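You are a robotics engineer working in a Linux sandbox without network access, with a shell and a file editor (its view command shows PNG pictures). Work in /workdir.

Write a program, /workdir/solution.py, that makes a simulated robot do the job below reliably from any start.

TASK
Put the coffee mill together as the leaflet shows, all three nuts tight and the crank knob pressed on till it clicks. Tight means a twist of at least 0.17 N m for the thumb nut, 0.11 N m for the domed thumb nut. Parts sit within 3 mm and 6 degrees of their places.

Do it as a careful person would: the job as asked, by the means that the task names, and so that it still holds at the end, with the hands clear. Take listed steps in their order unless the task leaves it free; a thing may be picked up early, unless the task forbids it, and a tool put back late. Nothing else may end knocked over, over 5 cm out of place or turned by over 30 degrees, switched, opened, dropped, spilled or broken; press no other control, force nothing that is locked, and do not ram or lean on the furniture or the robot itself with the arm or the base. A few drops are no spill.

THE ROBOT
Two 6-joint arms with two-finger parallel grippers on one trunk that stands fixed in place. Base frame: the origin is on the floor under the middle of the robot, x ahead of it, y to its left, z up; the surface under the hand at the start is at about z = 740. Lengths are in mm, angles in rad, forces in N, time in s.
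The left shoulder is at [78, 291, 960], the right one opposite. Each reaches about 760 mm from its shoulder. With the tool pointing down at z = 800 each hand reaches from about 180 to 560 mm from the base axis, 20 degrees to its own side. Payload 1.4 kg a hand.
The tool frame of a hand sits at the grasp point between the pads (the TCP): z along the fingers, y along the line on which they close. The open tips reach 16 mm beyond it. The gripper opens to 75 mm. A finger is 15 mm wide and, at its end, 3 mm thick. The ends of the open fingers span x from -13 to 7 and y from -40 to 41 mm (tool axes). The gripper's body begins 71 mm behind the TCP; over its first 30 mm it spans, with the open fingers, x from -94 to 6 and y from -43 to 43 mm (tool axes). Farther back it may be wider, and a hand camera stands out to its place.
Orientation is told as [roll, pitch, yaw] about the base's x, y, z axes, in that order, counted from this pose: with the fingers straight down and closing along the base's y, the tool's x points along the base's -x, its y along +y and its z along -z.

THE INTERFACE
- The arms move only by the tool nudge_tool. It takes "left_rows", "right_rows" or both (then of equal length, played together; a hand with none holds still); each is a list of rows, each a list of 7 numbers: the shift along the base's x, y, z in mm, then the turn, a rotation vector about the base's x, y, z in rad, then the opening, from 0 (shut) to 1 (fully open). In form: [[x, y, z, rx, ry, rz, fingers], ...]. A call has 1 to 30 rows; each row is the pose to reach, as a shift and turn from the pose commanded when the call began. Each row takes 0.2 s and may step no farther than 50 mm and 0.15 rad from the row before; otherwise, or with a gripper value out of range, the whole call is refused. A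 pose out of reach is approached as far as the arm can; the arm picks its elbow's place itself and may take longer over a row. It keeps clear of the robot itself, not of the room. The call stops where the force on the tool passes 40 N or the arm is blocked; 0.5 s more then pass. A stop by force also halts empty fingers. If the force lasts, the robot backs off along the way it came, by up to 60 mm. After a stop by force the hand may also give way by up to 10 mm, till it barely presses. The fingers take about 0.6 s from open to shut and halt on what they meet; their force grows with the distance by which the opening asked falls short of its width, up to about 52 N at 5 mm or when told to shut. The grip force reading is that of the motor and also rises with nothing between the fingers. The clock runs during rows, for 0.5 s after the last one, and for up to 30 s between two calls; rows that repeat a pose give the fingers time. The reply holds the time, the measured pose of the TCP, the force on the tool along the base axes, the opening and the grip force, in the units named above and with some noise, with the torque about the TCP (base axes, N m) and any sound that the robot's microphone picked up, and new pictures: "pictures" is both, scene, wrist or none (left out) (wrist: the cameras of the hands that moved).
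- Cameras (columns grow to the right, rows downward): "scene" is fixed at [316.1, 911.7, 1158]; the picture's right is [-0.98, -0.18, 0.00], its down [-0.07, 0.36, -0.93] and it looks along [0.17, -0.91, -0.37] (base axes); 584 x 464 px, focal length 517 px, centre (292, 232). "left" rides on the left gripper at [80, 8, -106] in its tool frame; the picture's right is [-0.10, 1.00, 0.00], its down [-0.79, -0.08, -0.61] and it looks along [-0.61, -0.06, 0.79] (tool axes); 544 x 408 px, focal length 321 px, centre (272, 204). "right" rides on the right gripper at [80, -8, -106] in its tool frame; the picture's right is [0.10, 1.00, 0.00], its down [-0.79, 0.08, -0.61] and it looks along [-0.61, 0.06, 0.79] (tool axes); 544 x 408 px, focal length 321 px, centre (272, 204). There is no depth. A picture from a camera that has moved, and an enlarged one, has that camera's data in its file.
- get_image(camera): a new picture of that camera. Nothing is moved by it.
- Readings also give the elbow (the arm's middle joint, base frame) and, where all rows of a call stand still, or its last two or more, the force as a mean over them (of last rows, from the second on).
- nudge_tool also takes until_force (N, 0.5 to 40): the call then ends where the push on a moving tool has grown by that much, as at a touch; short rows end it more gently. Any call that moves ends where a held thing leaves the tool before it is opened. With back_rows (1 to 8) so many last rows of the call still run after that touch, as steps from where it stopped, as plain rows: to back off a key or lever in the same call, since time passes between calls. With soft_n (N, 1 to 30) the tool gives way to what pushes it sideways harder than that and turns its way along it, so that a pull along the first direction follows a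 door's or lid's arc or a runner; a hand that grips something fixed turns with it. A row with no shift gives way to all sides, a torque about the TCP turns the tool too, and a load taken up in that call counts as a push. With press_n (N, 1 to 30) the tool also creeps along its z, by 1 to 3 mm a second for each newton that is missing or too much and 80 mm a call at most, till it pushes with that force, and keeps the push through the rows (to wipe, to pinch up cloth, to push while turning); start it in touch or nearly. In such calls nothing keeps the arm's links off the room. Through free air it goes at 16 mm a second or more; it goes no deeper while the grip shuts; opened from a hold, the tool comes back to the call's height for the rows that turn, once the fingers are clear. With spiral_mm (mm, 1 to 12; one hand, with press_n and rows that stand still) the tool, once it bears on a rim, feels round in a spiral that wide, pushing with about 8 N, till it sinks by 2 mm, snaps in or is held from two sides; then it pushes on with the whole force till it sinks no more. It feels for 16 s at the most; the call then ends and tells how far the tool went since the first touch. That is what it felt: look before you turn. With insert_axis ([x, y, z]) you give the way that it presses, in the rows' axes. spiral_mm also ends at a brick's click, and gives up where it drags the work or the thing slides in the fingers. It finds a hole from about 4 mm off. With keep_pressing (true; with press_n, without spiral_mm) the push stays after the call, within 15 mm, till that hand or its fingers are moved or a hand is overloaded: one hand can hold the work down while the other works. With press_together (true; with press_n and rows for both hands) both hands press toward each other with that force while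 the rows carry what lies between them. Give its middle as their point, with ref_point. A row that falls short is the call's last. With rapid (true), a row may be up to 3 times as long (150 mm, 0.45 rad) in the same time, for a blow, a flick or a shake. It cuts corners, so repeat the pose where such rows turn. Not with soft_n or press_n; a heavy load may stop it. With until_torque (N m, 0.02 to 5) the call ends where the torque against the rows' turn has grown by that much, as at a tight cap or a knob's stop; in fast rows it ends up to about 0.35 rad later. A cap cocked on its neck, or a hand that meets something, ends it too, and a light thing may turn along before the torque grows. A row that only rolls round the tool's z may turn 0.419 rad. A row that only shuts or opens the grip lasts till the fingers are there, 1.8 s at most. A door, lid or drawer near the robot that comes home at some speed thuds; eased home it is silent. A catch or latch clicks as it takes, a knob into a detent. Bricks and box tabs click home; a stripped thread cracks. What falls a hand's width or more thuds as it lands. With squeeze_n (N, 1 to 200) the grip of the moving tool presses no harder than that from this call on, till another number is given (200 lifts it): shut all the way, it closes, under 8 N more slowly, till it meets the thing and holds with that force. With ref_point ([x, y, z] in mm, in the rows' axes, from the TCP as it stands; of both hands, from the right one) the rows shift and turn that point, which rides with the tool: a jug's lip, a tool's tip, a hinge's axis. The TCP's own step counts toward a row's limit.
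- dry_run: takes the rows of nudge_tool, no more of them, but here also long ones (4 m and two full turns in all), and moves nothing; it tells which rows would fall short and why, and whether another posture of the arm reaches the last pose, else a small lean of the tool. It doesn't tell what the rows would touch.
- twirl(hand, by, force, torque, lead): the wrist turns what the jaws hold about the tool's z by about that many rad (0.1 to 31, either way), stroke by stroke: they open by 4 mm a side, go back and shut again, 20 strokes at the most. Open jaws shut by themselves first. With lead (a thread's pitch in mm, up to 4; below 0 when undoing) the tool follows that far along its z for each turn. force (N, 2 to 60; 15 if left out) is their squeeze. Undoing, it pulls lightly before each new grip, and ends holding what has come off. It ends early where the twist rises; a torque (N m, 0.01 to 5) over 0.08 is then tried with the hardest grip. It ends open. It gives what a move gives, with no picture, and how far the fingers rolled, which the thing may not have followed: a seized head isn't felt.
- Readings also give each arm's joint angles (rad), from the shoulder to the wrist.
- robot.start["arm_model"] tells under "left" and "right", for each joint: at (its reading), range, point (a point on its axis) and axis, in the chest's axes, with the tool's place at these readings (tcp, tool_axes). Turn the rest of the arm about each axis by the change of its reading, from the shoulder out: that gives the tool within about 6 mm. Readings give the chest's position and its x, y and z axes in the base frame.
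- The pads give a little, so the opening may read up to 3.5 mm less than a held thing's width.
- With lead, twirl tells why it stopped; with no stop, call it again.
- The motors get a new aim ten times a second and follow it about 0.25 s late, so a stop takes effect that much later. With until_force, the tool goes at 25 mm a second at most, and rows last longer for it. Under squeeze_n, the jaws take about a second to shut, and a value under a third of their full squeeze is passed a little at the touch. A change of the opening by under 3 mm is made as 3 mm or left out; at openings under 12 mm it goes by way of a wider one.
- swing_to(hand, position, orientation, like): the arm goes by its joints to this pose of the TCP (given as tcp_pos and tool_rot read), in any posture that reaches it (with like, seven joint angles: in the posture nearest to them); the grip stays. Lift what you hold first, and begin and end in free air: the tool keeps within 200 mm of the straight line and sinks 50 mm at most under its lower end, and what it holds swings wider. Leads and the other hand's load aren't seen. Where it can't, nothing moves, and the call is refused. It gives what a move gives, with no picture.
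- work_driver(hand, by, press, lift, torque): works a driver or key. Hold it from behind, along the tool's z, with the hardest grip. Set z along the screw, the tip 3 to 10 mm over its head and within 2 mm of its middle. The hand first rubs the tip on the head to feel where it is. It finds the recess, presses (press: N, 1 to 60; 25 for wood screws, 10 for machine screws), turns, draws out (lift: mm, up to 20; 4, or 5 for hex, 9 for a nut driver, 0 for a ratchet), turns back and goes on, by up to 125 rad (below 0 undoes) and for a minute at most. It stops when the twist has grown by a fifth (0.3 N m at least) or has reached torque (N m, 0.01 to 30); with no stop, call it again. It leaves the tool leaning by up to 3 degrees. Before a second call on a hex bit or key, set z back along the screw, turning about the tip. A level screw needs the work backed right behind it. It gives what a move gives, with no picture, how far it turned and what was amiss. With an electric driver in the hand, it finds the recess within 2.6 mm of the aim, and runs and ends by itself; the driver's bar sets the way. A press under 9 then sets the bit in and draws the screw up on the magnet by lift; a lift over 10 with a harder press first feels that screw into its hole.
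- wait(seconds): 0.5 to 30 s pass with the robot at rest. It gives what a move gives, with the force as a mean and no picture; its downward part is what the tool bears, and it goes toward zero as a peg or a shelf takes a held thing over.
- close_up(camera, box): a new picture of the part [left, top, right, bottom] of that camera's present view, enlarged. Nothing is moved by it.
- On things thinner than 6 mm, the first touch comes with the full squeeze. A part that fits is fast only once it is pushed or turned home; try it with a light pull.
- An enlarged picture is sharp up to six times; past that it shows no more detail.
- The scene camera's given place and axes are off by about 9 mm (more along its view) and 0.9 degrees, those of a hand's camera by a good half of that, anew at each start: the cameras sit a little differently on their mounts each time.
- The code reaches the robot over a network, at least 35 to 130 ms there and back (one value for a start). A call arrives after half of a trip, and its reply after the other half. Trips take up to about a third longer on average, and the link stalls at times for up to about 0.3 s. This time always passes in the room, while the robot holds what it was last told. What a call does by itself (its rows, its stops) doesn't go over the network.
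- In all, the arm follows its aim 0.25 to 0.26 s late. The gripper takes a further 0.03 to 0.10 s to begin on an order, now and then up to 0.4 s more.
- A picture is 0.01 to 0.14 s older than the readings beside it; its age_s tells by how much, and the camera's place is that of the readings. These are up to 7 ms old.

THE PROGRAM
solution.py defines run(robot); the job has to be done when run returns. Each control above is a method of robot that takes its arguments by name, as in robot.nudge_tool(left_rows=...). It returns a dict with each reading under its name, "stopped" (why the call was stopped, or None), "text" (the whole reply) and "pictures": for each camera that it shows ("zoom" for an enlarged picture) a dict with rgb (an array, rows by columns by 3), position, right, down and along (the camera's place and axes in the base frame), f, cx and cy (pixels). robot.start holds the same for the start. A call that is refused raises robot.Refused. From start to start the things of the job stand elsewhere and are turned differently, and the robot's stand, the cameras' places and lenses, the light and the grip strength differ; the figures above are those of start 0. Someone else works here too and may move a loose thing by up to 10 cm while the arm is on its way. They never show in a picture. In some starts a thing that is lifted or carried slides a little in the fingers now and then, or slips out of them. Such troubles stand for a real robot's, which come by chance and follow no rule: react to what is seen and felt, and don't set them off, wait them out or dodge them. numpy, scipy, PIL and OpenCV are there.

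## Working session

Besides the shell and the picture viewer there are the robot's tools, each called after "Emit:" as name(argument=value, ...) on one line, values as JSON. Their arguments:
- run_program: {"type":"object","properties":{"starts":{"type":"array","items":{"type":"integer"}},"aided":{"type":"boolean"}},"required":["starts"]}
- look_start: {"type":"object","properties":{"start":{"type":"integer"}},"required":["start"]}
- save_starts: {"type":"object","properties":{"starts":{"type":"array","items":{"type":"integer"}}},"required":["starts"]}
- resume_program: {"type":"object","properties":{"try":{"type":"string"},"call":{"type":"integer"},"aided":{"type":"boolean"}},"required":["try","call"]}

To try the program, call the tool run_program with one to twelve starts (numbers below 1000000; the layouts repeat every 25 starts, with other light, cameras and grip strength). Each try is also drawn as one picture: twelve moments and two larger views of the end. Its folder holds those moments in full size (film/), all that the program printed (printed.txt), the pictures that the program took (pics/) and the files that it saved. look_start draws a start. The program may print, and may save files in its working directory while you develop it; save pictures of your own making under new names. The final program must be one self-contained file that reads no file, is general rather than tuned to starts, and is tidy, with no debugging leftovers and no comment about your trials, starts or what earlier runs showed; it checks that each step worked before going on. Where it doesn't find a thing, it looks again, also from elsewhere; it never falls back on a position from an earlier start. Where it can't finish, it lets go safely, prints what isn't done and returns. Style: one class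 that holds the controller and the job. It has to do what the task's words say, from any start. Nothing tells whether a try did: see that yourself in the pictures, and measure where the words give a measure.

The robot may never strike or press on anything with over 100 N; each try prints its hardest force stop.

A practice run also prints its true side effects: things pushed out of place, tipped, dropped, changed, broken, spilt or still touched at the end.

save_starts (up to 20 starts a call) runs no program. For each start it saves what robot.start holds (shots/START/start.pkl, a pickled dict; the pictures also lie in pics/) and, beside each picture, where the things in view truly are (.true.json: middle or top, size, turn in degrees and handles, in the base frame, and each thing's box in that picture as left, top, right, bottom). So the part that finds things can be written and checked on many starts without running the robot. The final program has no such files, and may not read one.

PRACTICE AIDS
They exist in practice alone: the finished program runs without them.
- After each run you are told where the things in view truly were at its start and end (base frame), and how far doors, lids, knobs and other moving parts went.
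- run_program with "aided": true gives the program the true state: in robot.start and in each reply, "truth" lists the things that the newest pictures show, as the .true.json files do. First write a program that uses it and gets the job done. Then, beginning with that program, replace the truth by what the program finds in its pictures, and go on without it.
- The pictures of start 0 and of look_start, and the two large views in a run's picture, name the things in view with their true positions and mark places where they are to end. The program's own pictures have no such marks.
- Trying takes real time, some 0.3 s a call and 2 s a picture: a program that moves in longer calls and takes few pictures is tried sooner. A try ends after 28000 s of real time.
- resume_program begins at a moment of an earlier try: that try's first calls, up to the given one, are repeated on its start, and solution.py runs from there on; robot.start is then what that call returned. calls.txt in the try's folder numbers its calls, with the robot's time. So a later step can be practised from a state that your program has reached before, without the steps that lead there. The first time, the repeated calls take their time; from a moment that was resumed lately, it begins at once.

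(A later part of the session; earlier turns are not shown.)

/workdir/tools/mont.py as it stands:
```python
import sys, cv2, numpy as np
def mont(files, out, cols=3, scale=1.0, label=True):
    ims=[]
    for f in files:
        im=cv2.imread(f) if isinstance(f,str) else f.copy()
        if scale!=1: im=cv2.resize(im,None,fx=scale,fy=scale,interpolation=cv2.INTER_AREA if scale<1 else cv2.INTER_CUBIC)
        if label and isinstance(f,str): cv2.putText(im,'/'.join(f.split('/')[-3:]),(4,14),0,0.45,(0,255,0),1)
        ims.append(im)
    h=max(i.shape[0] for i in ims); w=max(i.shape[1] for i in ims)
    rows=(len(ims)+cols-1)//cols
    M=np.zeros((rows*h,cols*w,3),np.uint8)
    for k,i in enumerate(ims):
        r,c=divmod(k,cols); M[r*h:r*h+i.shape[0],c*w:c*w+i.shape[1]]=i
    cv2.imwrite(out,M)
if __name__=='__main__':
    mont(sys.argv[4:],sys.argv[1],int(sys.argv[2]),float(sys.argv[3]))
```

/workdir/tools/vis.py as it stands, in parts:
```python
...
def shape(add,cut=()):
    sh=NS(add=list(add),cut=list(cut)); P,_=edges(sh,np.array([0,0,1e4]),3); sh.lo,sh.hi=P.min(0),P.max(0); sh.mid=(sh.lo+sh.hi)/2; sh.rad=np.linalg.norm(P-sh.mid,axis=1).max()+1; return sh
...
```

Emit:
run_program(starts=[112,113], aided=true)

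```text
start 112: the program ran to its end; ended at 562 s after 293 calls; force stops 0; side effects: cm hopper is still touched; picture: runs/041_start112/film.png
truly, at the start (base frame, mm): coffee mill case middle [368.0, 153.0, 794.0], turned -92.0 degrees; mill drawer middle [215.0, 182.0, 763.0], turned -20.0 degrees; grinding ring middle [497.0, 40.0, 752.0], turned 4.0 degrees; spindle middle [523.0, -52.0, 813.0], turned -96.0 degrees; hopper middle [463.0, 310.0, 760.0], turned -93.0 degrees; hopper lid middle [313.0, 361.0, 751.0], turned 85.0 degrees; bush middle [411.0, -48.0, 745.0], turned -63.0 degrees; setting wheel middle [242.0, -16.0, 744.0], turned 65.0 degrees; crank middle [210.0, 349.0, 750.0], turned 133.0 degrees; washer middle [472.0, -47.0, 774.0], turned -96.0 degrees; thumb nut middle [326.0, -104.0, 752.0], turned -32.0 degrees; thumb nut middle [484.0, 94.0, 752.0], turned 14.0 degrees; domed thumb nut middle [520.0, 195.0, 751.0], turned -66.0 degrees; crank knob middle [396.0, 8.0, 757.0], turned -94.0 degrees; bamboo peg middle [265.0, -155.0, 790.0], turned -90.0 degrees; bamboo peg middle [307.0, -155.0, 790.0], turned -90.0 degrees
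truly, at the end (base frame, mm): coffee mill case middle [373.0, 135.0, 794.0], turned -101.0 degrees; mill drawer middle [341.0, 141.0, 773.0], turned -101.0 degrees; grinding ring middle [372.0, 135.0, 830.0], turned -23.0 degrees; spindle middle [373.0, 136.0, 865.0], turned -8.0 degrees; hopper middle [370.0, 136.0, 890.0], turned -99.0 degrees; hopper lid middle [313.0, 361.0, 751.0], turned 85.0 degrees; bush middle [411.0, -48.0, 745.0], turned -63.0 degrees; setting wheel middle [242.0, -16.0, 744.0], turned 65.0 degrees; crank middle [210.0, 349.0, 750.0], turned 133.0 degrees; washer middle [471.0, -47.0, 774.0], turned -96.0 degrees; thumb nut middle [326.0, -104.0, 752.0], turned -32.0 degrees; thumb nut middle [484.0, 94.0, 752.0], turned 14.0 degrees; domed thumb nut middle [520.0, 195.0, 751.0], turned -66.0 degrees; crank knob middle [396.0, 8.0, 757.0], turned -94.0 degrees; bamboo rail middle [273.0, -405.0, 751.0], turned -90.0 degrees; bamboo rail middle [215.0, -405.0, 751.0], turned -90.0 degrees
ring: the ring does not go on
hopper: the hopper does not go on
hopper: no clear way for the left hand
hopper: no clear way for the left hand
hopper: no clear way for the left hand
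hopper: no clear way for the left hand
hopper: no clear way for the left hand
hopper: no clear way for the left hand
hopper: no clear way for the left hand
Giving up: the hopper could not be dealt with.
tidying up: no clear way for the left hand
tidying up: no clear way for the left hand
tidying up: no clear way for the left hand
Not done: hopper, first nut, second nut, lid, bush, wheel, crank, washer, dome, knob.

start 113: the program ran to its end; ended at 162 s after 69 calls; force stops 0; side effects: cm drawer is still touched; picture: runs/041_start113/film.png
truly, at the start (base frame, mm): coffee mill case middle [395.0, 188.0, 794.0], turned -5.0 degrees; mill drawer middle [219.0, 123.0, 763.0], turned 31.0 degrees; grinding ring middle [439.0, 34.0, 752.0], turned 56.0 degrees; spindle middle [505.0, -137.0, 813.0], turned -96.0 degrees; hopper middle [472.0, 382.0, 760.0], turned -4.0 degrees; hopper lid middle [290.0, 334.0, 751.0], turned -3.0 degrees; bush middle [269.0, -48.0, 745.0], turned 103.0 degrees; setting wheel middle [380.0, -105.0, 744.0], turned -116.0 degrees; crank middle [200.0, 371.0, 750.0], turned -82.0 degrees; washer middle [453.0, -132.0, 774.0], turned -96.0 degrees; thumb nut middle [288.0, -4.0, 752.0], turned -45.0 degrees; thumb nut middle [377.0, 29.0, 752.0], turned -87.0 degrees; domed thumb nut middle [434.0, -34.0, 751.0], turned 60.0 degrees; crank knob middle [207.0, -144.0, 757.0], turned -101.0 degrees; bamboo peg middle [307.0, -205.0, 790.0], turned -90.0 degrees; bamboo peg middle [265.0, -205.0, 790.0], turned -90.0 degrees
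truly, at the end (base frame, mm): coffee mill case middle [411.0, 158.0, 794.0], turned -85.0 degrees; mill drawer middle [257.0, 144.0, 770.0], turned -86.0 degrees; grinding ring middle [439.0, 34.0, 752.0], turned 56.0 degrees; spindle middle [505.0, -137.0, 813.0], turned -96.0 degrees; hopper middle [472.0, 382.0, 760.0], turned -4.0 degrees; hopper lid middle [290.0, 334.0, 751.0], turned -3.0 degrees; bush middle [269.0, -48.0, 745.0], turned 103.0 degrees; setting wheel middle [380.0, -105.0, 744.0], turned -116.0 degrees; crank middle [200.0, 371.0, 750.0], turned -82.0 degrees; washer middle [453.0, -132.0, 774.0], turned -96.0 degrees; thumb nut middle [288.0, -4.0, 752.0], turned -45.0 degrees; thumb nut middle [377.0, 29.0, 752.0], turned -87.0 degrees; domed thumb nut middle [434.0, -34.0, 751.0], turned 60.0 degrees; crank knob middle [207.0, -144.0, 757.0], turned -101.0 degrees; bamboo rail middle [215.0, -455.0, 751.0], turned -90.0 degrees; bamboo rail middle [273.0, -455.0, 751.0], turned -90.0 degrees
drawer: the case is not where it was
drawer: no clear way for the left hand
drawer: no clear way for the left hand
drawer: no clear way for the left hand
drawer: no clear way for the left hand
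drawer: no clear way for the left hand
drawer: no clear way for the left hand
drawer: no clear way for the left hand
Giving up: the drawer could not be dealt with.
tidying up: no clear way for the left hand
tidying up: no clear way for the left hand
tidying up: no clear way for the left hand
Not done: case, drawer, ring, spindle, hopper, first nut, second nut, lid, bush, wheel, crank, washer, dome, knob.
```

```bash
cd /workdir; grep -n 'pick left drawer' runs/041_start112/log.txt | head -1; awk '/pick left drawer/{f=1} f' runs/041_start112/log.txt | cut -c1-170 | head -150; cat /tmp/a.txt /tmp/b.txt
```

```text
35:[57 153s] pick left drawer (299,-34,790 y-15 p13)
[57 153s] pick left drawer (299,-34,790 y-15 p13)
[61 165s]  see l drawer 0.76/1089 d [ 0.7  2.4 -0.9 -0.3 -0.9  1. ] (310.9,4.1,740.0 y-13.8 t-0.8,-0.8) T@0(320,6,740 y-14 t0)
[64 170s]  grip l {'squeeze_n': 200} 7.0 (301,-31,791 y-14 p13)
[66 172s]  see l drawer* 0.71/885 d [ 1.1 -1.   2.1 -0.3 -0.6 -0.2] (307.1,7.2,781.2 y-14.0 t-0.2,-0.3) T@0(317,11,780 y-14 t1)
[68 174s] see l drawer* 0.71/875 d [ 0.8  0.3 -0.6  0.4 -0.3  0.6] (324.2,13.5,794.3 y-13.9 t-0.6,-0.4) T@0(333,18,794 y-14 t1)
[69 174s] see l case 0.87/175 d [ 0.5  1.3  0.3  0.2 -0.1  0.6] (360.8,147.5,741.4 y-14.4 t-0.2,0.1) T@0(369,151,740 y-14 t0)
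[75 186s] see l case 0.83/303 d [-2.1 -0.1  1.  -0.3  0.6  0.1] (358.7,147.4,742.3 y-14.4 t0.5,0.4) T@0(369,151,740 y-14 t0)
[76 190s] let_go (336,51,804 y-14 p13)
[78 193s] shut_drawer 
[80 195s]  see l case 0.58/997 d [ 1.1  2.  -1.1  0.4 -0.4 -0.5] (359.8,149.4,741.2 y-14.8 t0.1,-0.0) T@0(369,151,740 y-14 t0)
[85 208s]  see l case 0.71/880 d [ 1.4  0.4  1.2 -0.  -0.3 -0. ] (361.2,149.8,742.4 y-14.8 t-0.2,-0.0) T@0(369,151,740 y-14 t0)
[86 208s]  see l drawer 0.66/456 d [-0.1 -0.8  0.6 -0.2  0.1  0.1] (352.8,118.0,752.0 y-14.7 t-0.1,0.2) T@0(362,120,750 y-14 t0)
[86 208s] ===== case cpu 72
[86 208s] choose_site -> (368.0,134.0,740.0 y-102.0 t0.0,0.0)
[86 208s] pick left case (348,108,840 y-15 p13)
[89 239s]  see l case 0.82/460 d [-1.  -3.8 -1.1 -0.2  0.  -0.2] (360.2,146.0,741.3 y-15.1 t-0.2,0.2) T@0(369,151,740 y-14 t0)
[92 245s]  grip l {'squeeze_n': 200} 42.2 (347,105,840 y-15 p13)
[94 247s]  see l case* 0.79/467 d [ 2.3  0.   1.3 -0.3 -0.2 -0.1] (344.8,152.1,769.0 y-15.3 t3.1,-0.5) T@0(355,153,762 y-14 t4)
[94 247s] set_down (368.0,134.0,740.0 y-102.0 t0.0,0.0)
[96 253s]  see l case* 0.77/468 d [-0.1 -0.   0.  -0.  -0.1  0.1] (355.0,139.3,777.9 y-100.9 t3.5,0.8) T@0(364,143,772 y-100 t3)
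[98 258s]  let_go (324,145,839 y-102 p14)
[101 261s]  see l case 0.85/459 d [-0.7 -0.9  0.2 -0.6  0.5 -0.1] (367.3,133.1,740.2 y-102.1 t0.5,0.6) T@0(373,136,740 y-102 t0)
[101 261s] shut_drawer 
[104 272s]  see l case 0.78/787 d [-1.6 -4.2  1.   0.9 -0.2  0. ] (365.7,128.8,741.2 y-102.0 t0.3,-0.3) T@0(373,136,740 y-102 t0)
[109 281s]  see l case 0.78/805 d [ 0.6  0.5  0.4  0.  -0.2  0.2] (366.3,129.4,741.6 y-101.9 t0.1,-0.3) T@0(373,136,740 y-102 t0)
[110 281s]  see l drawer 0.70/469 d [-0.7 -0.6  0.3  0.2  0.1  0.1] (334.3,135.3,751.0 y-101.8 t0.2,-0.5) T@0(341,141,750 y-102 t0)
[110 281s] ===== ring cpu 104
[110 281s] pick left ring (487,35,771 y15 p13)
[113 290s]  see l ring 0.94/628 d [-1.7 -1.3 -0.5 -0.1  0.1  0. ] (487.5,34.2,739.5 y0.0 t0.1,0.1) T@0(497,40,740 y4 t0)
[116 295s]  grip l {'squeeze_n': 200} 42.7 (488,32,773 y15 p13)
[118 297s]  see l ring* 0.91/640 d [ 2.  -1.6  2.3 -0.3  0.5  0. ] (481.5,37.5,775.0 y0.2 t1.7,-0.5) T@0(491,44,773 y4 t2)
[120 301s] see l ring* 0.96/650 d [-0.1  0.   0.1  0.1 -0.2 -0. ] (362.5,129.4,850.0 y-26.3 t0.1,-0.6) T@0(371,132,850 y-22 t1)
[121 301s] see l case 0.92/242 d [-1.4  2.3 -1.  -0.8 -0.3 -0.4] (364.9,131.7,740.6 y-102.2 t-0.2,0.5) T@0(373,136,740 y-102 t0)
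[122 303s] lower 
[122 303s]  at [-1.   1.2 14.9]
[123 305s]  at [-1.1  0.7 13.7]
[124 308s]  at [-0.3  0.9 14.4]
[125 311s]  at [-0.1  0.9 14.3]
[125 311s] lower -> False
[127 313s] see l ring* 0.96/645 d [-0.  -0.   0.  -0.1  0.1 -0. ] (361.1,135.5,847.5 y-27.3 t0.1,0.4) T@0(369,139,847 y-23 t1)
[128 313s] see l case 0.89/257 d [ 0.4  0.3  0.3  0.7 -0.1  0.3] (365.3,132.0,740.9 y-101.9 t-0.3,-0.2) T@0(373,136,740 y-102 t0)
[128 313s] slide_on [ 0.3 -1.   0. ] (360,136,879 y-12 p14)
[131 317s]  at [-3.   4.7  4.2]
[132 319s]  at [-2.9  3.4  3.6]
[133 321s]  at [ 3.1 -3.9 -0.7]
[135 324s]  at [ 4.8 -4.   1.8]
[135 324s] slide_on -> False
[137 326s] see l ring* 0.96/646 d [-0.1  0.   0.1  0.1 -0.   0. ] (361.9,133.6,847.9 y-26.9 t-0.4,-0.2) T@0(370,137,847 y-23 t1)
[138 326s] see l case 0.87/255 d [ 0.1 -0.1 -0.  -0.4 -0.1 -0.2] (365.4,131.9,740.9 y-102.1 t-0.4,0.2) T@0(373,136,740 y-102 t0)
[138 326s] slide_on [-0.3  1.  -0. ] (360,134,879 y-12 p14)
[141 330s]  at [ 0.4 -5.3  4.4]
[142 332s]  at [ 1.1 -3.7  4.8]
[143 334s]  at [0.6 4.8 1.6]
[145 337s]  at [1.6 5.7 1.1]
[145 337s] slide_on -> False
[147 339s] see l ring* 0.96/645 d [ 0.  -0.  -0.  -0.1  0.  -0. ] (362.6,134.0,849.4 y-27.2 t-0.5,0.2) T@0(370,137,849 y-23 t1)
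[148 339s] see l case 0.84/250 d [ 0.4  0.3  0.1 -0.2  0.  -0.1] (365.8,132.2,740.9 y-102.1 t-0.4,0.4) T@0(373,136,740 y-102 t0)
[148 339s] slide_on [ 0.3 -1.   0. ] (361,134,881 y-12 p14)
[151 344s]  at [-0.8  4.7  4.7]
[152 345s]  at [2.6 0.8 3.9]
[153 347s]  at [ 5.2 -4.6  1. ]
[155 351s]  at [ 5.5 -6.1  1.9]
[155 351s] slide_on -> False
[157 352s] see l ring* 0.96/645 d [-0.  -0.  -0.   0.   0.1 -0. ] (363.0,133.1,848.2 y-27.2 t-0.2,0.3) T@0(371,137,847 y-23 t1)
[158 352s] see l case 0.89/247 d [-0.7 -1.2  0.1 -0.   0.1  0. ] (365.1,131.0,741.0 y-102.1 t-0.3,0.4) T@0(373,136,740 y-102 t0)
[158 352s] slide_on [-0.3  1.  -0. ] (362,134,879 y-12 p14)
[161 357s]  at [ 2.9 -2.8  4.4]
[162 358s]  at [ 3.1 -1.8  4.7]
[163 360s]  at [0.5 4.6 1.2]
[165 364s]  at [0.5 4.3 1.2]
[165 364s] slide_on -> False
[166 365s] SETBACK ring the ring does not go on < finish_part fit
[167 366s] grip l {'squeeze_n': 200} 42.7 (363,132,882 y-12 p14)
[167 366s] set_down (487.5,34.2,739.5 y0.0 t0.0,0.0)
[169 370s]  see l ring* 0.93/649 d [ 0.  -0.  -0.1 -0.1  0.2  0. ] (484.5,33.2,775.9 y-0.3 t-0.0,-0.1) T@0(494,39,776 y4 t1)
[171 373s]  let_go (487,33,774 y15 p14)
[174 377s]  see l ring 0.97/620 d [-0.1  0.2  1.1 -0.  -0.   0. ] (487.4,34.4,740.6 y0.0 t-0.0,0.0) T@0(496,41,740 y4 t0)
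[174 377s] pick left ring (486,33,772 y45 p13)
[177 382s]  see l ring 0.93/622 d [-0.8 -1.5 -1.4  0.3  0.1 -0. ] (486.6,32.9,739.2 y-0.0 t0.1,-0.2) T@0(496,41,740 y4 t0)
[180 388s]  grip l {'squeeze_n': 200} 43.1 (485,30,771 y45 p13)
[182 390s]  see l ring* 0.93/628 d [ 2.5  1.   3.1 -0.3  0.4  0. ] (485.1,36.2,777.3 y0.2 t1.2,-0.2) T@0(494,43,776 y4 t1)
[184 393s] see l ring* 0.94/633 d [-0.1 -0.   0.  -0.1  0.  -0. ] (362.2,131.8,848.8 y-26.8 t-0.1,0.4) T@0(370,136,848 y-22 t1)
[185 393s] see l case 0.83/419 d [ 0.1  0.8 -0.4  0.7  0.   0.1] (365.2,131.8,740.6 y-102.1 t-0.3,-0.3) T@0(373,136,740 y-102 t0)
[186 395s] lower 
[186 395s]  at [-0.4 -0.2 16.1]
[187 397s]  at [-0.1  0.1 13.3]
[188 400s]  at [ 2.1  0.9 13.2]
[189 404s]  at [1.8 0.1 9.4]
[190 405s]  at [1.3 0.2 1.7]
[190 405s] lower -> True
[190 405s] let_go (360,129,849 y18 p14)
[192 408s] confirm 
[193 408s]  see l case 0.76/685 d [ 1.3  0.5 -1.2  0.2 -0.7 -0.3] (366.5,132.4,739.4 y-102.3 t-1.0,-0.5) T@0(373,136,740 y-102 t0)
[194 408s]  see l ring 0.97/819 d [-1.3 -0.2  0.9 -0.3  0.9 -0. ] (363.8,131.5,818.3 y-102.3 t-0.0,-0.2) T@0(372,136,818 y-23 t0)
[194 408s] ===== spindle cpu 114
[194 408s] pick right spindle (513,-57,829 y-21 p25)
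[198 419s]  see r spindle 0.71/329 d [ 0.5 -3.   1.9  0.1  0.1 -0.1] (515.8,-60.8,749.9 y-96.5 t0.1,-0.1) T@0(523,-52,748 y-96 t0)
[201 423s]  grip r {'squeeze_n': 200} 9.0 (514,-60,834 y-22 p25)
[203 425s]  see r spindle* 0.76/243 d [ 0.   0.8 -2.7  1.2  2.4 -2.1] (510.8,-62.2,781.2 y-98.6 t3.5,-0.7) T@0(518,-55,779 y-95 t1)
[205 430s] see r spindle* 0.66/241 d [-0.6 -0.6 -0.1 -1.3  0.7 -1.1] (358.9,127.7,856.7 y-14.0 t0.7,1.9) T@0(361,129,854 y-10 t2)
[206 430s] see r case 0.78/569 d [ 4.5  1.6  3.   0.4 -0.3 -0.5] (370.9,134.0,742.4 y-102.8 t-1.3,-0.9) T@0(373,136,740 y-102 t0)
[207 432s] lower 
[207 432s]  at [-1.7 -6.4 40.1]
[208 434s]  at [-0.6 -4.6 28.9]
[209 436s]  at [ 0.1 -2.6 19.2]
[210 437s]  at [-0.8 -2.7  9.3]
[211 439s]  at [-0.7 -2.3  1.6]
[211 439s] lower -> True
[211 439s] let_go (364,123,891 y65 p30)
[213 442s] confirm 
[214 442s]  see r case 0.68/817 d [-2.4  0.3 -1.   0.7  0.5  0.4] (368.5,134.3,741.5 y-102.4 t-0.8,-1.6) T@0(373,136,740 y-102 t0)
[215 442s]  see r spindle 0.79/358 d [ 0.8  1.   2.3 -0.2 -0.1  2.8] (368.5,133.5,803.7 y-99.6 t-0.8,-1.5) T@0(373,136,800 y-8 t0)
[215 442s] ===== hopper cpu 117
[215 442s] pick left hopper (457,343,788 y-3 p25)
[219 454s]  see l hopper 0.69/658 d [-0.9  0.3 -1.1  0.1 -0.9  0.1] (456.7,307.0,738.9 y87.1 t-0.9,-0.1) T@0(463,310,740 y-93 t0)
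[223 459s]  grip l {'squeeze_n': 200} 4.0 (456,344,788 y-3 p25)
[225 461s]  see l hopper* 0.81/541 d [ 0.1 -0.4  2.2  0.8 -0.7 -1.6] (445.5,307.9,774.5 y85.7 t1.3,-1.5) T@0(453,312,770 y-94 t3)
[228 468s] see l hopper* 0.84/516 d [ 0.1  0.2 -0.1  0.2 -0.1  0.1] (362.7,131.9,868.2 y77.2 t-0.7,-2.7) T@0(370,133,865 y-102 t3)
[229 468s] see l case 0.87/252 d [-3.4 -0.2  0.1 -1.8  0.3  1.7] (365.1,134.1,741.5 y-100.7 t-0.4,0.2) T@0(373,136,740 y-102 t0)
[229 468s] slide_on [ 0.7 -0.7  0. ] (368,167,916 y-12 p25)
[232 472s]  at [-1.9  2.6  0.5]
[233 474s]  at [ 0.4 -2.1  0.8]
[235 478s]  at [ 0.2 -5.5 -1.3]
[235 478s] slide_on -> False
[237 479s] see l hopper* 0.82/520 d [-0.2 -0.4  0.4 -0.7  0.1 -0.4] (363.1,137.8,866.1 y79.6 t-0.4,0.8) T@0(371,142,865 y-100 t1)
[238 479s] see l case 0.87/273 d [ 0.  -1.4 -0.2 -0.   0.1  0.6] (365.2,132.6,741.3 y-100.1 t-0.4,0.2) T@0(373,136,740 y-102 t0)
[238 479s] slide_on [-0.7  0.7 -0. ] (367,176,912 y-9 p25)
[241 484s]  at [ 3.1 -5.7  1.1]
[242 486s]  at [-0.9 -4.8  1.7]
[243 488s]  at [-1.6 -3.8  1.9]
[244 489s]  at [-2.  -3.4  2. ]
[246 493s]  at [-0.4 -4.2 -1.7]
[246 493s] slide_on -> True
[246 493s] lower 
[247 494s]  at [ 0.4 -4.8 14.2]
[248 498s]  at [ 0.2 -4.6 15.2]
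[249 501s]  at [ 0.2 -3.7 15. ]
[249 501s] lower -> False
[251 503s] see l hopper* 0.74/522 d [ 1.8 -0.5  0.  -0.1 -1.1  0.3] (363.7,134.3,866.6 y80.2 t-1.2,-0.0) T@0(370,138,865 y-99 t1)
[252 503s] see l case 0.87/274 d [ 0.  -0.3  0.3 -0.1 -0.2  0.2] (365.2,132.4,741.6 y-99.9 t-0.5,0.3) T@0(373,135,740 y-102 t0)
[252 503s] slide_on [ 0.7 -0.7  0. ] (366,172,913 y-8 p25)
[255 507s]  at [-1.2  2.8  1.2]
[256 509s]  at [ 0.4 -1.   1. ]
[258 513s]  at [ 0.2 -6.7 -0.8]
[258 513s] slide_on -> False
[260 514s] see l hopper* 0.80/521 d [-0.7  0.1 -0.  -0.5 -0.4 -0. ] (362.0,134.0,868.1 y80.2 t-0.9,0.8) T@0(369,138,867 y-99 t1)
[261 514s] see l case 0.84/264 d [-0.5  0.4  0.5  0.   0.   0.2] (364.7,132.7,742.1 y-99.7 t-0.5,0.3) T@0(373,135,740 y-101 t0)
[261 514s] slide_on [-0.7  0.7 -0. ] (365,172,915 y-8 p24)
[264 519s]  at [ 3.2 -4.2  1. ]
[265 521s]  at [-1.5 -4.6  0.4]
100 1304s cpu174 relays 3 casemoves 2 setbacks 1 poor 0 crash 0 The coffee mill is put together.
101 60s cpu38 relays 0 casemoves 0 setbacks 4 poor 0 crash 1 drawer: there is no place for the case that both hands reach
102 1336s cpu133 relays 2 casemoves 2 setbacks 0 poor 0 crash 0 The coffee mill is put together.
103 1247s cpu133 relays 3 casemoves 2 setbacks 1 poor 0 crash 0 The coffee mill is put together.
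104 1287s cpu166 relays 5 casemoves 2 setbacks 0 poor 1 crash 0 The coffee mill is put together.
113 113s cpu18 relays 2 casemoves 1 setbacks 1 poor 0 crash 0 Not done: case, drawer, ring, spindle, hopper, first nut, second nut, 
114 1152s cpu72 relays 0 casemoves 1 setbacks 0 poor 0 crash 0 The coffee mill is put together.
115 1182s cpu142 relays 2 casemoves 1 setbacks 0 poor 0 crash 0 The coffee mill is put together.
116 1353s cpu163 relays 6 casemoves 2 setbacks 0 poor 0 crash 0 The coffee mill is put together.
117 1215s cpu78 relays 1 casemoves 2 setbacks 0 poor 0 crash 0 The coffee mill is put together.
118 1323s cpu152 relays 7 casemoves 2 setbacks 1 poor 0 crash 0 The coffee mill is put together.
```

```bash
cd /workdir; R=runs/041_start112; python tools/mont.py viz/m.png 3 1 $R/v0228_hopper.jpg $R/v0229_case.jpg $R/v0261_case.jpg $R/v0121_case.jpg $R/v0120_ring.jpg $R/v0080_case.jpg; tail -n +185 $R/log.txt | cut -c1-150 | head -32
```

```text
[266 523s]  at [-2.  -4.3  0.8]
[267 524s]  at [-2.4 -4.2  0.7]
[269 528s]  at [-0.5 -3.8 -1.9]
[269 528s] slide_on -> True
[269 528s] lower 
[270 530s]  at [-0.5 -5.1 14.4]
[271 533s]  at [-0.4 -4.9 14.7]
[272 536s]  at [-0.1 -4.3 14.7]
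[272 536s] lower -> False
[274 538s] see l hopper* 0.79/522 d [ 1.2 -0.3 -0.  -0.4 -1.6  0.2] (362.3,135.0,867.2 y80.6 t-2.1,0.3) T@0(369,139,865 y-99 t1)
[275 538s] see l case 0.86/265 d [ 0.1 -0.2 -0.   0.  -0.   0.1] (364.8,132.6,742.0 y-99.6 t-0.5,0.2) T@0(373,135,740 y-101 t0)
[275 538s] slide_on [ 0.7 -0.7  0. ] (365,173,914 y-8 p24)
[278 543s]  at [-2.2  1.6  0.8]
[279 545s]  at [ 0.4 -0.8  0.2]
[281 548s]  at [-0.5 -5.4 -0.2]
[281 548s] slide_on -> False
[282 550s] SETBACK hopper the hopper does not go on < finish_part fit
[283 550s] grip l {'squeeze_n': 200} 3.7 (366,170,918 y-8 p22)
[283 550s] set_down (456.7,307.0,738.9 y87.1 t0.0,0.0)
[284 552s] grip l {'squeeze_n': 200} 3.7 (367,170,918 y-8 p22)
[284 552s] set_down (456.7,307.0,738.9 y87.1 t0.0,0.0)
[285 553s] grip l {'squeeze_n': 200} 3.7 (367,170,918 y-8 p22)
[285 553s] set_down (456.7,307.0,738.9 y87.1 t0.0,0.0)
[286 554s] grip l {'squeeze_n': 200} 3.7 (367,170,918 y-8 p22)
[286 554s] set_down (456.7,307.0,738.9 y87.1 t0.0,0.0)
[287 555s] grip l {'squeeze_n': 200} 3.7 (367,170,919 y-8 p22)
[287 555s] set_down (456.7,307.0,738.9 y87.1 t0.0,0.0)
[288 556s] grip l {'squeeze_n': 200} 3.7 (367,169,919 y-8 p22)
[288 556s] set_down (456.7,307.0,738.9 y87.1 t0.0,0.0)
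[289 558s] grip l {'squeeze_n': 200} 3.7 (367,169,919 y-8 p22)
[289 558s] set_down (456.7,307.0,738.9 y87.1 t0.0,0.0)
[289 558s] tidy_up 
```

View /workdir/viz/m.png

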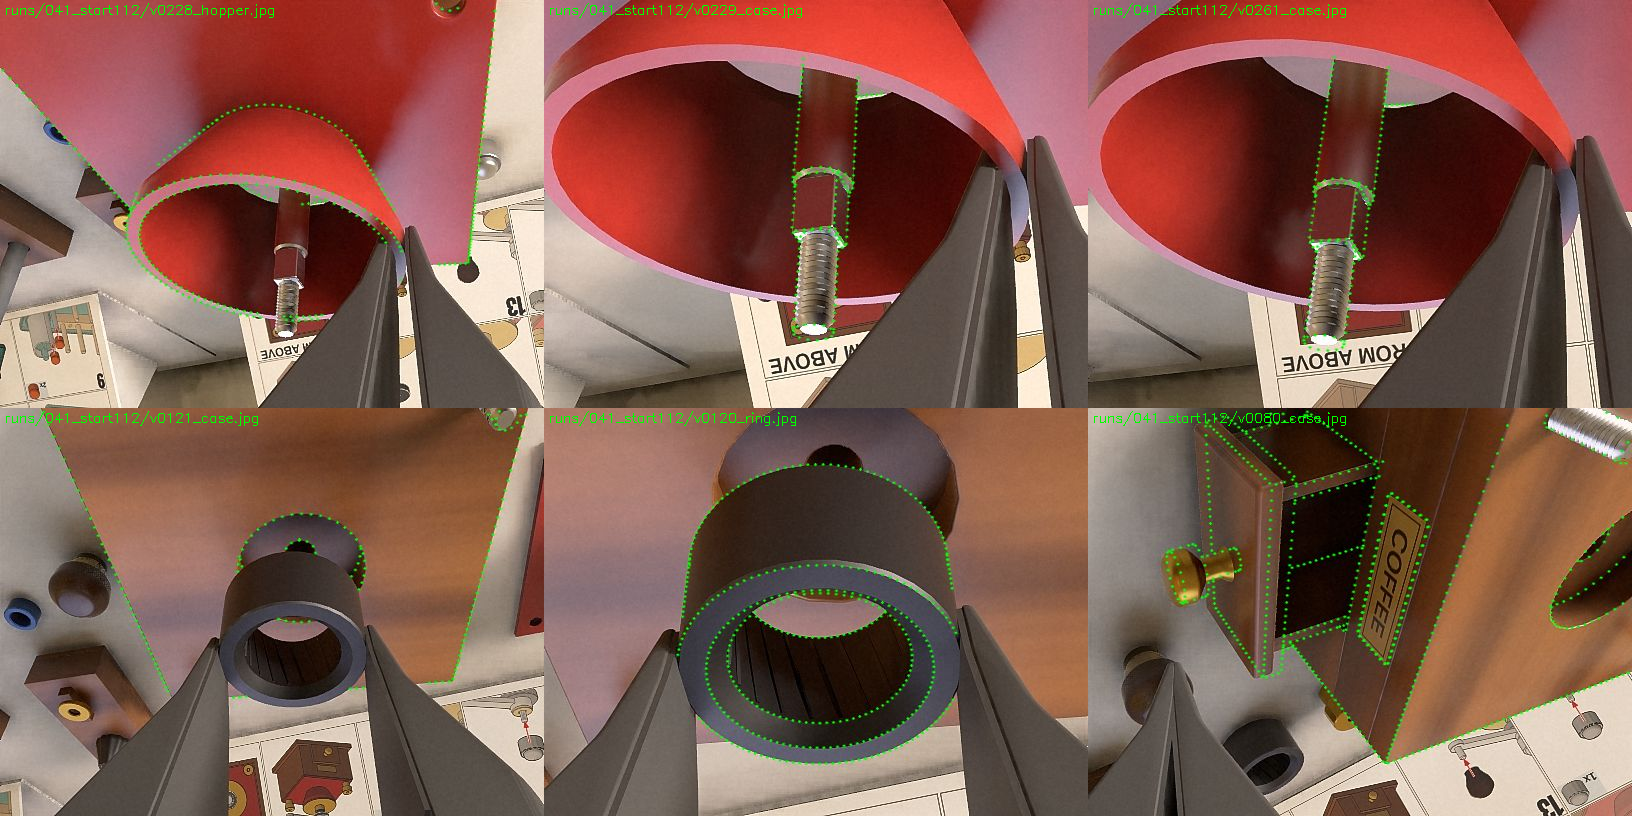

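```bash
cd /workdir; R=runs/041_start113; tail -n +15 $R/log.txt | cut -c1-170 | head -48;  cat /tmp/a.txt /tmp/b.txt | tail -n +6 | grep -v '^11[3-8]'; cut -c1-200 viz/dry113.txt | head -20
```

```text
[24 61s] ===== drawer cpu 50
[24 61s] choose_site -> (392.0,158.0,740.0 y-86.0 t0.0,0.0)
[24 61s] choose_dock -> (392.0,158.0,740.0 y-86.0 t0.0,0.0)
[24 61s] pick left case (385,147,838 y-5 p13)
[28 98s]  see l case 0.81/413 d [-2.1 -0.1  1.4 -0.3  0.2 -0. ] (388.6,190.0,741.4 y-4.7 t0.2,0.3) T@0(395,188,740 y-5 t0)
[31 104s]  grip l {'squeeze_n': 200} 42.2 (384,147,839 y-5 p13)
[33 106s]  see l case* 0.76/410 d [ 0.5  0.8 -0.1 -0.2 -0.2 -0.1] (375.9,189.1,771.9 y-5.0 t2.3,0.3) T@0(383,186,764 y-5 t3)
[33 106s] set_down (392.0,158.0,740.0 y-86.0 t0.0,0.0)
[35 111s]  see l case* 0.80/411 d [ 0.5 -0.3 -0.2 -0.1 -0.3  0.1] (378.9,160.2,776.5 y-85.0 t3.4,0.9) T@0(386,158,768 y-85 t4)
[37 116s]  let_go (346,158,839 y-86 p13)
[40 119s]  see l case 0.90/402 d [-1.3  0.3  1.9 -0.1  0.1 -0.1] (390.7,158.3,741.9 y-86.1 t0.1,0.1) T@0(396,155,740 y-86 t0)
[40 119s] pick left drawer (234,93,788 y32 p0)
[43 125s]  see l drawer 0.75/1069 d [-1.3  0.9  1.2  0.3  0.4  0.4] (212.5,124.5,741.2 y32.0 t0.4,-0.3) T@0(219,123,740 y31 t0)
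[46 130s]  grip l {'squeeze_n': 200} 7.1 (234,93,790 y32 p0)
[48 132s]  see l drawer* 0.63/838 d [-3.1 -4.  -4.2 -2.7  2.8  0.6] (209.6,121.5,781.8 y33.0 t2.9,2.5) T@0(219,121,769 y32 t6)
[50 139s] see l drawer* 0.66/1028 d [ 0.1  0.   0.8 -0.2  0.7 -1.2] (248.0,148.2,797.7 y-87.0 t1.2,0.1) T@0(254,142,789 y-87 t2)
[51 139s] see l case 0.75/201 d [-0.1  1.4  0.1  0.2  0.4  0.3] (390.6,159.7,742.0 y-85.8 t0.5,-0.1) T@0(396,155,740 y-86 t0)
[57 152s] see l case 0.39/273 d [-4.3 -1.5 -0.3 -0.9 -1.1 -0.1] (386.3,158.2,741.7 y-85.9 t-0.5,0.8) T@0(411,158,740 y-85 t0)
[57 152s] SETBACK drawer the case is not where it was < finish_drawer put_drawer_in locate
[58 153s] grip l {'squeeze_n': 200} 6.8 (236,149,804 y-84 p3)
[59 154s] set_down (212.5,124.5,741.2 y32.0 t0.0,0.0)
[60 155s] grip l {'squeeze_n': 200} 6.8 (214,144,805 y-85 p4)
[60 155s] set_down (212.5,124.5,741.2 y32.0 t0.0,0.0)
[61 156s] grip l {'squeeze_n': 200} 6.8 (214,144,805 y-85 p4)
[61 156s] set_down (212.5,124.5,741.2 y32.0 t0.0,0.0)
[62 157s] grip l {'squeeze_n': 200} 6.8 (214,144,805 y-85 p4)
[62 157s] set_down (212.5,124.5,741.2 y32.0 t0.0,0.0)
[63 158s] grip l {'squeeze_n': 200} 6.8 (214,144,805 y-85 p4)
[63 158s] set_down (212.5,124.5,741.2 y32.0 t0.0,0.0)
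[64 158s] grip l {'squeeze_n': 200} 6.8 (214,144,805 y-85 p4)
[64 158s] set_down (212.5,124.5,741.2 y32.0 t0.0,0.0)
[65 159s] grip l {'squeeze_n': 200} 6.8 (214,145,805 y-85 p4)
[65 159s] set_down (212.5,124.5,741.2 y32.0 t0.0,0.0)
[65 159s] tidy_up 
[66 160s]  grip l {'squeeze_n': 200} 6.8 (214,145,805 y-85 p4)
[66 160s]  set_down (212.5,124.5,741.2 y32.0 t0.0,0.0)
[67 161s]  grip l {'squeeze_n': 200} 6.8 (214,145,805 y-85 p4)
[67 161s]  set_down (212.5,124.5,741.2 y32.0 t0.0,0.0)
[68 162s]  grip l {'squeeze_n': 200} 6.8 (214,145,805 y-85 p4)
[68 162s]  set_down (212.5,124.5,741.2 y32.0 t0.0,0.0)
[68 162s] END cpu 68
[69 162s] caseT@0(411,158,740 y-85 t0) drawerT@0(257,144,745 y-86 t2) ringT@0(439,34,740 y56 t0) spindleT@0(505,-137,748 y-96 t0) hopperT@0(472,382,740 y-4 t0) lidT@0(290
119 226s cpu148 relays 2 casemoves 2 setbacks 4 poor 0 crash 1 case: no clear way for the left hand
120 60s cpu73 relays 9 casemoves 0 setbacks 4 poor 0 crash 1 drawer: there is no free spot for the drawer
[0s c0]case (390.3,190.2,740.0 y-4.8 t0.0,0.0)
[60s c0]===== drawer
[60s c12]choose_site -> (380.0,170.0,740.0 y-94.0 t0.0,0.0)
[60s c14]choose_dock -> (390.3,190.2,740.0 y45.0 t0.0,0.0)
[60s c14]pick left case (392,234,838 y-5 p13)
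[75s c14]set_down (390.3,190.2,740.0 y45.0 t0.0,0.0)
[84s c15] let_go (358,220,824 y45 p13)
[87s c15]relay drawer
[87s c17] pick right drawer (232,92,790 y31 p13)
[105s c18] set_down (214.1,119.9,740.0 y45.0 t0.0,0.0)
[105s c18]  NOWAY from (232,92,835 y31 p13) [ 73.  41.  56.  60. 128. 272.] 0 to (238,93,830 y45 p13) [ 77.  40.  53.  60. 123. 267.] 0
[105s c18]SETBACK drawer no clear way for the right hand < finish_drawer put_drawer_in fetch relay set_down travel travel
[106s c18]set_down (214.5,124.7,740.0 y31.2 t0.0,0.0)
[106s c18] NOWAY from (232,92,835 y31 p13) [ 73.  41.  56.  60. 128. 272.] 0 to (232,92,830 y31 p13) [ 75.  39.  50.  60. 123. 270.] 0
[107s c18]set_down (214.5,124.7,740.0 y31.2 t0.0,0.0)
[107s c18] NOWAY from (232,92,835 y31 p13) [ 73.  41.  56.  60. 128. 272.] 0 to (232,92,830 y31 p13) [ 75.  39.  50.  60. 123. 270.] 0
[107s c18]set_down (214.5,124.7,740.0 y31.2 t0.0,0.0)
[107s c18] NOWAY from (232,92,835 y31 p13) [ 73.  41.  56.  60. 128. 272.] 0 to (232,92,830 y31 p13) [ 75.  39.  50.  60. 123. 270.] 0
[108s c18]set_down (214.5,124.7,740.0 y31.2 t0.0,0.0)
[108s c18] NOWAY from (232,92,835 y31 p13) [ 73.  41.  56.  60. 128. 272.] 0 to (232,92,830 y31 p13) [ 75.  39.  50.  60. 123. 270.] 0
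```

```bash
cd /workdir; R=runs/041_start113; python tools/mont.py viz/m.png 3 1 $R/v0043_drawer.jpg $R/v0048_drawer.jpg $R/v0050_drawer.jpg $R/v0051_case.jpg $R/v0057_case.jpg runs/041_start112/v0075_case.jpg; grep -E 'NOWAY|SETB' viz/dry10[0134].txt viz/dry11[89].txt viz/dry120.txt | cut -c1-220 | uniq | head -20
```

```text
viz/dry100.txt:[290s c64]NOWAY from (556,-75,874 y53 p25) [ 22. 341. 329.  45. 164. 160.] 28 to (354,144,945 y41 p25) [ 11. 198. 179.  60. 235. 370.] 23
viz/dry100.txt:[290s c64]SETBACK spindle no clear way for the right hand < finish_part fit travel travel
viz/dry101.txt:[60s c8]SETBACK drawer there is no place for the case that both hands reach < finish_drawer put_drawer_in dock_case choose_site
viz/dry101.txt:[60s c15]SETBACK drawer there is no place for the case that both hands reach < finish_drawer put_drawer_in dock_case choose_site
viz/dry101.txt:[60s c22]SETBACK drawer there is no place for the case that both hands reach < finish_drawer put_drawer_in dock_case choose_site
viz/dry101.txt:[60s c30]SETBACK drawer there is no place for the case that both hands reach < finish_drawer put_drawer_in dock_case choose_site
viz/dry103.txt:[1176s c127]NOWAY from (344,147,970 y89 p0) [ 11. 189. 282.  17. 266. 419.] 60 to (286,1,816 y-53 p13) [ 96.  73.  73.  17. 109. 383.] 60
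viz/dry103.txt:[1176s c127]SETBACK knob no clear way for the left hand < finish_part fit fetch pick pick travel travel
viz/dry118.txt:[60s c11]SETBACK drawer there is no free spot for the lid < finish_drawer put_drawer_in dock_case stand_case relay
viz/dry119.txt:[226s c54]NOWAY from (344,86,869 y-36 p13) [ 79. 138. 128.  19. 162. 226.] 60 to (230,120,831 y-126 p36) [ 32.   3. 101.  11. 101. 301.] 60
viz/dry119.txt:[226s c54]SETBACK case no clear way for the left hand < finish_case shut_drawer travel travel
viz/dry119.txt:[226s c78]NOWAY from (344,86,869 y-36 p13) [ 79. 138. 128.  19. 162. 226.] 60 to (230,120,831 y-126 p36) [ 32.   3. 101.  11. 101. 301.] 60
viz/dry119.txt:[226s c78]SETBACK case no clear way for the left hand < finish_case shut_drawer travel travel
viz/dry119.txt:[226s c103]NOWAY from (344,86,869 y-36 p13) [ 79. 138. 128.  19. 162. 226.] 60 to (230,120,831 y-126 p36) [ 32.   3. 101.  11. 101. 301.] 60
viz/dry119.txt:[226s c103]SETBACK case no clear way for the left hand < finish_case shut_drawer travel travel
viz/dry119.txt:[226s c126]NOWAY from (344,86,869 y-36 p13) [ 79. 138. 128.  19. 162. 226.] 60 to (230,120,831 y-126 p36) [ 32.   3. 101.  11. 101. 301.] 60
viz/dry119.txt:[226s c126]SETBACK case no clear way for the left hand < finish_case shut_drawer travel travel
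viz/dry119.txt:[226s c148]NOWAY from (344,86,869 y-36 p13) [ 79. 138. 128.  19. 162. 226.] 60 to (230,120,831 y-126 p36) [ 32.   3. 101.  11. 101. 301.] 60
viz/dry120.txt:[60s c14]SETBACK drawer there is no free spot for the drawer < finish_drawer put_drawer_in fetch relay
viz/dry120.txt:[60s c28]SETBACK drawer there is no free spot for the drawer < finish_drawer put_drawer_in fetch relay
```

View /workdir/viz/m.png

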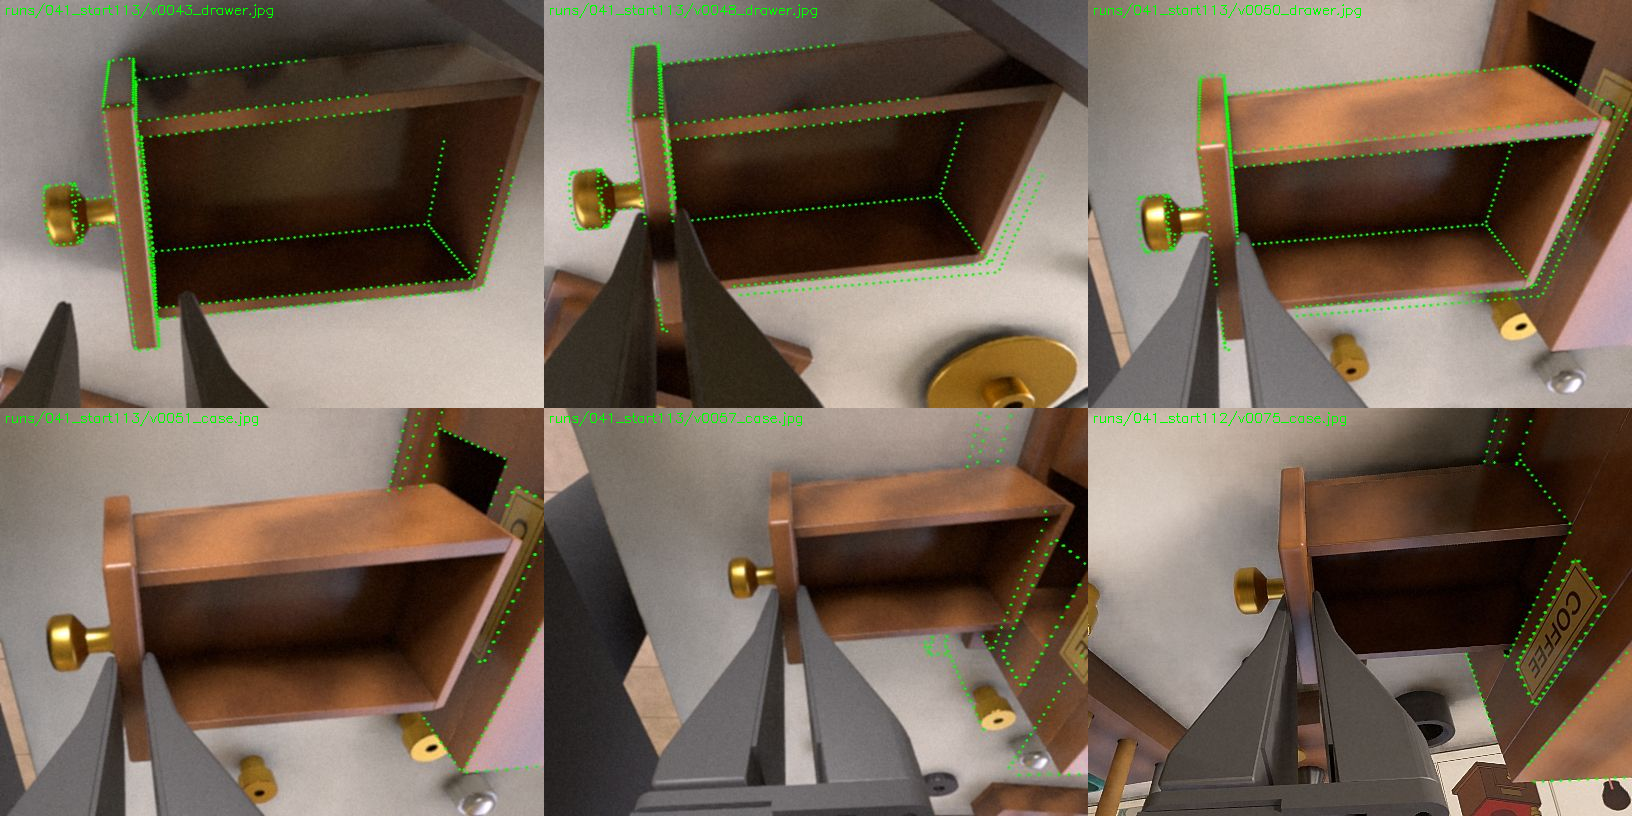

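```bash
cd /workdir; ls runs/041_start113/film | head -20; python - <<'E'
import cv2,glob
a=cv2.imread('runs/041_start113/pics/000_scene.png'); f=sorted(glob.glob('runs/041_start113/film/*.png')); b=cv2.imread(f[-1]); c=cv2.imread(f[9]); print(a.shape,b.shape,c.shape)
import numpy as np
H=600; r=lambda i:cv2.resize(i,(int(i.shape[1]*H/i.shape[0]),H),interpolation=cv2.INTER_CUBIC)
cv2.imwrite('viz/m.png',np.hstack([r(a),r(c)]))
E
```

```text
00_0s.png
01_18s.png
02_25s.png
03_43s.png
04_61s.png
05_94s.png
06_106s.png
07_111s.png
08_125s.png
09_139s.png
10_148s.png
11_162s.png
(464, 584, 3) (400, 640, 3) (400, 640, 3)
```

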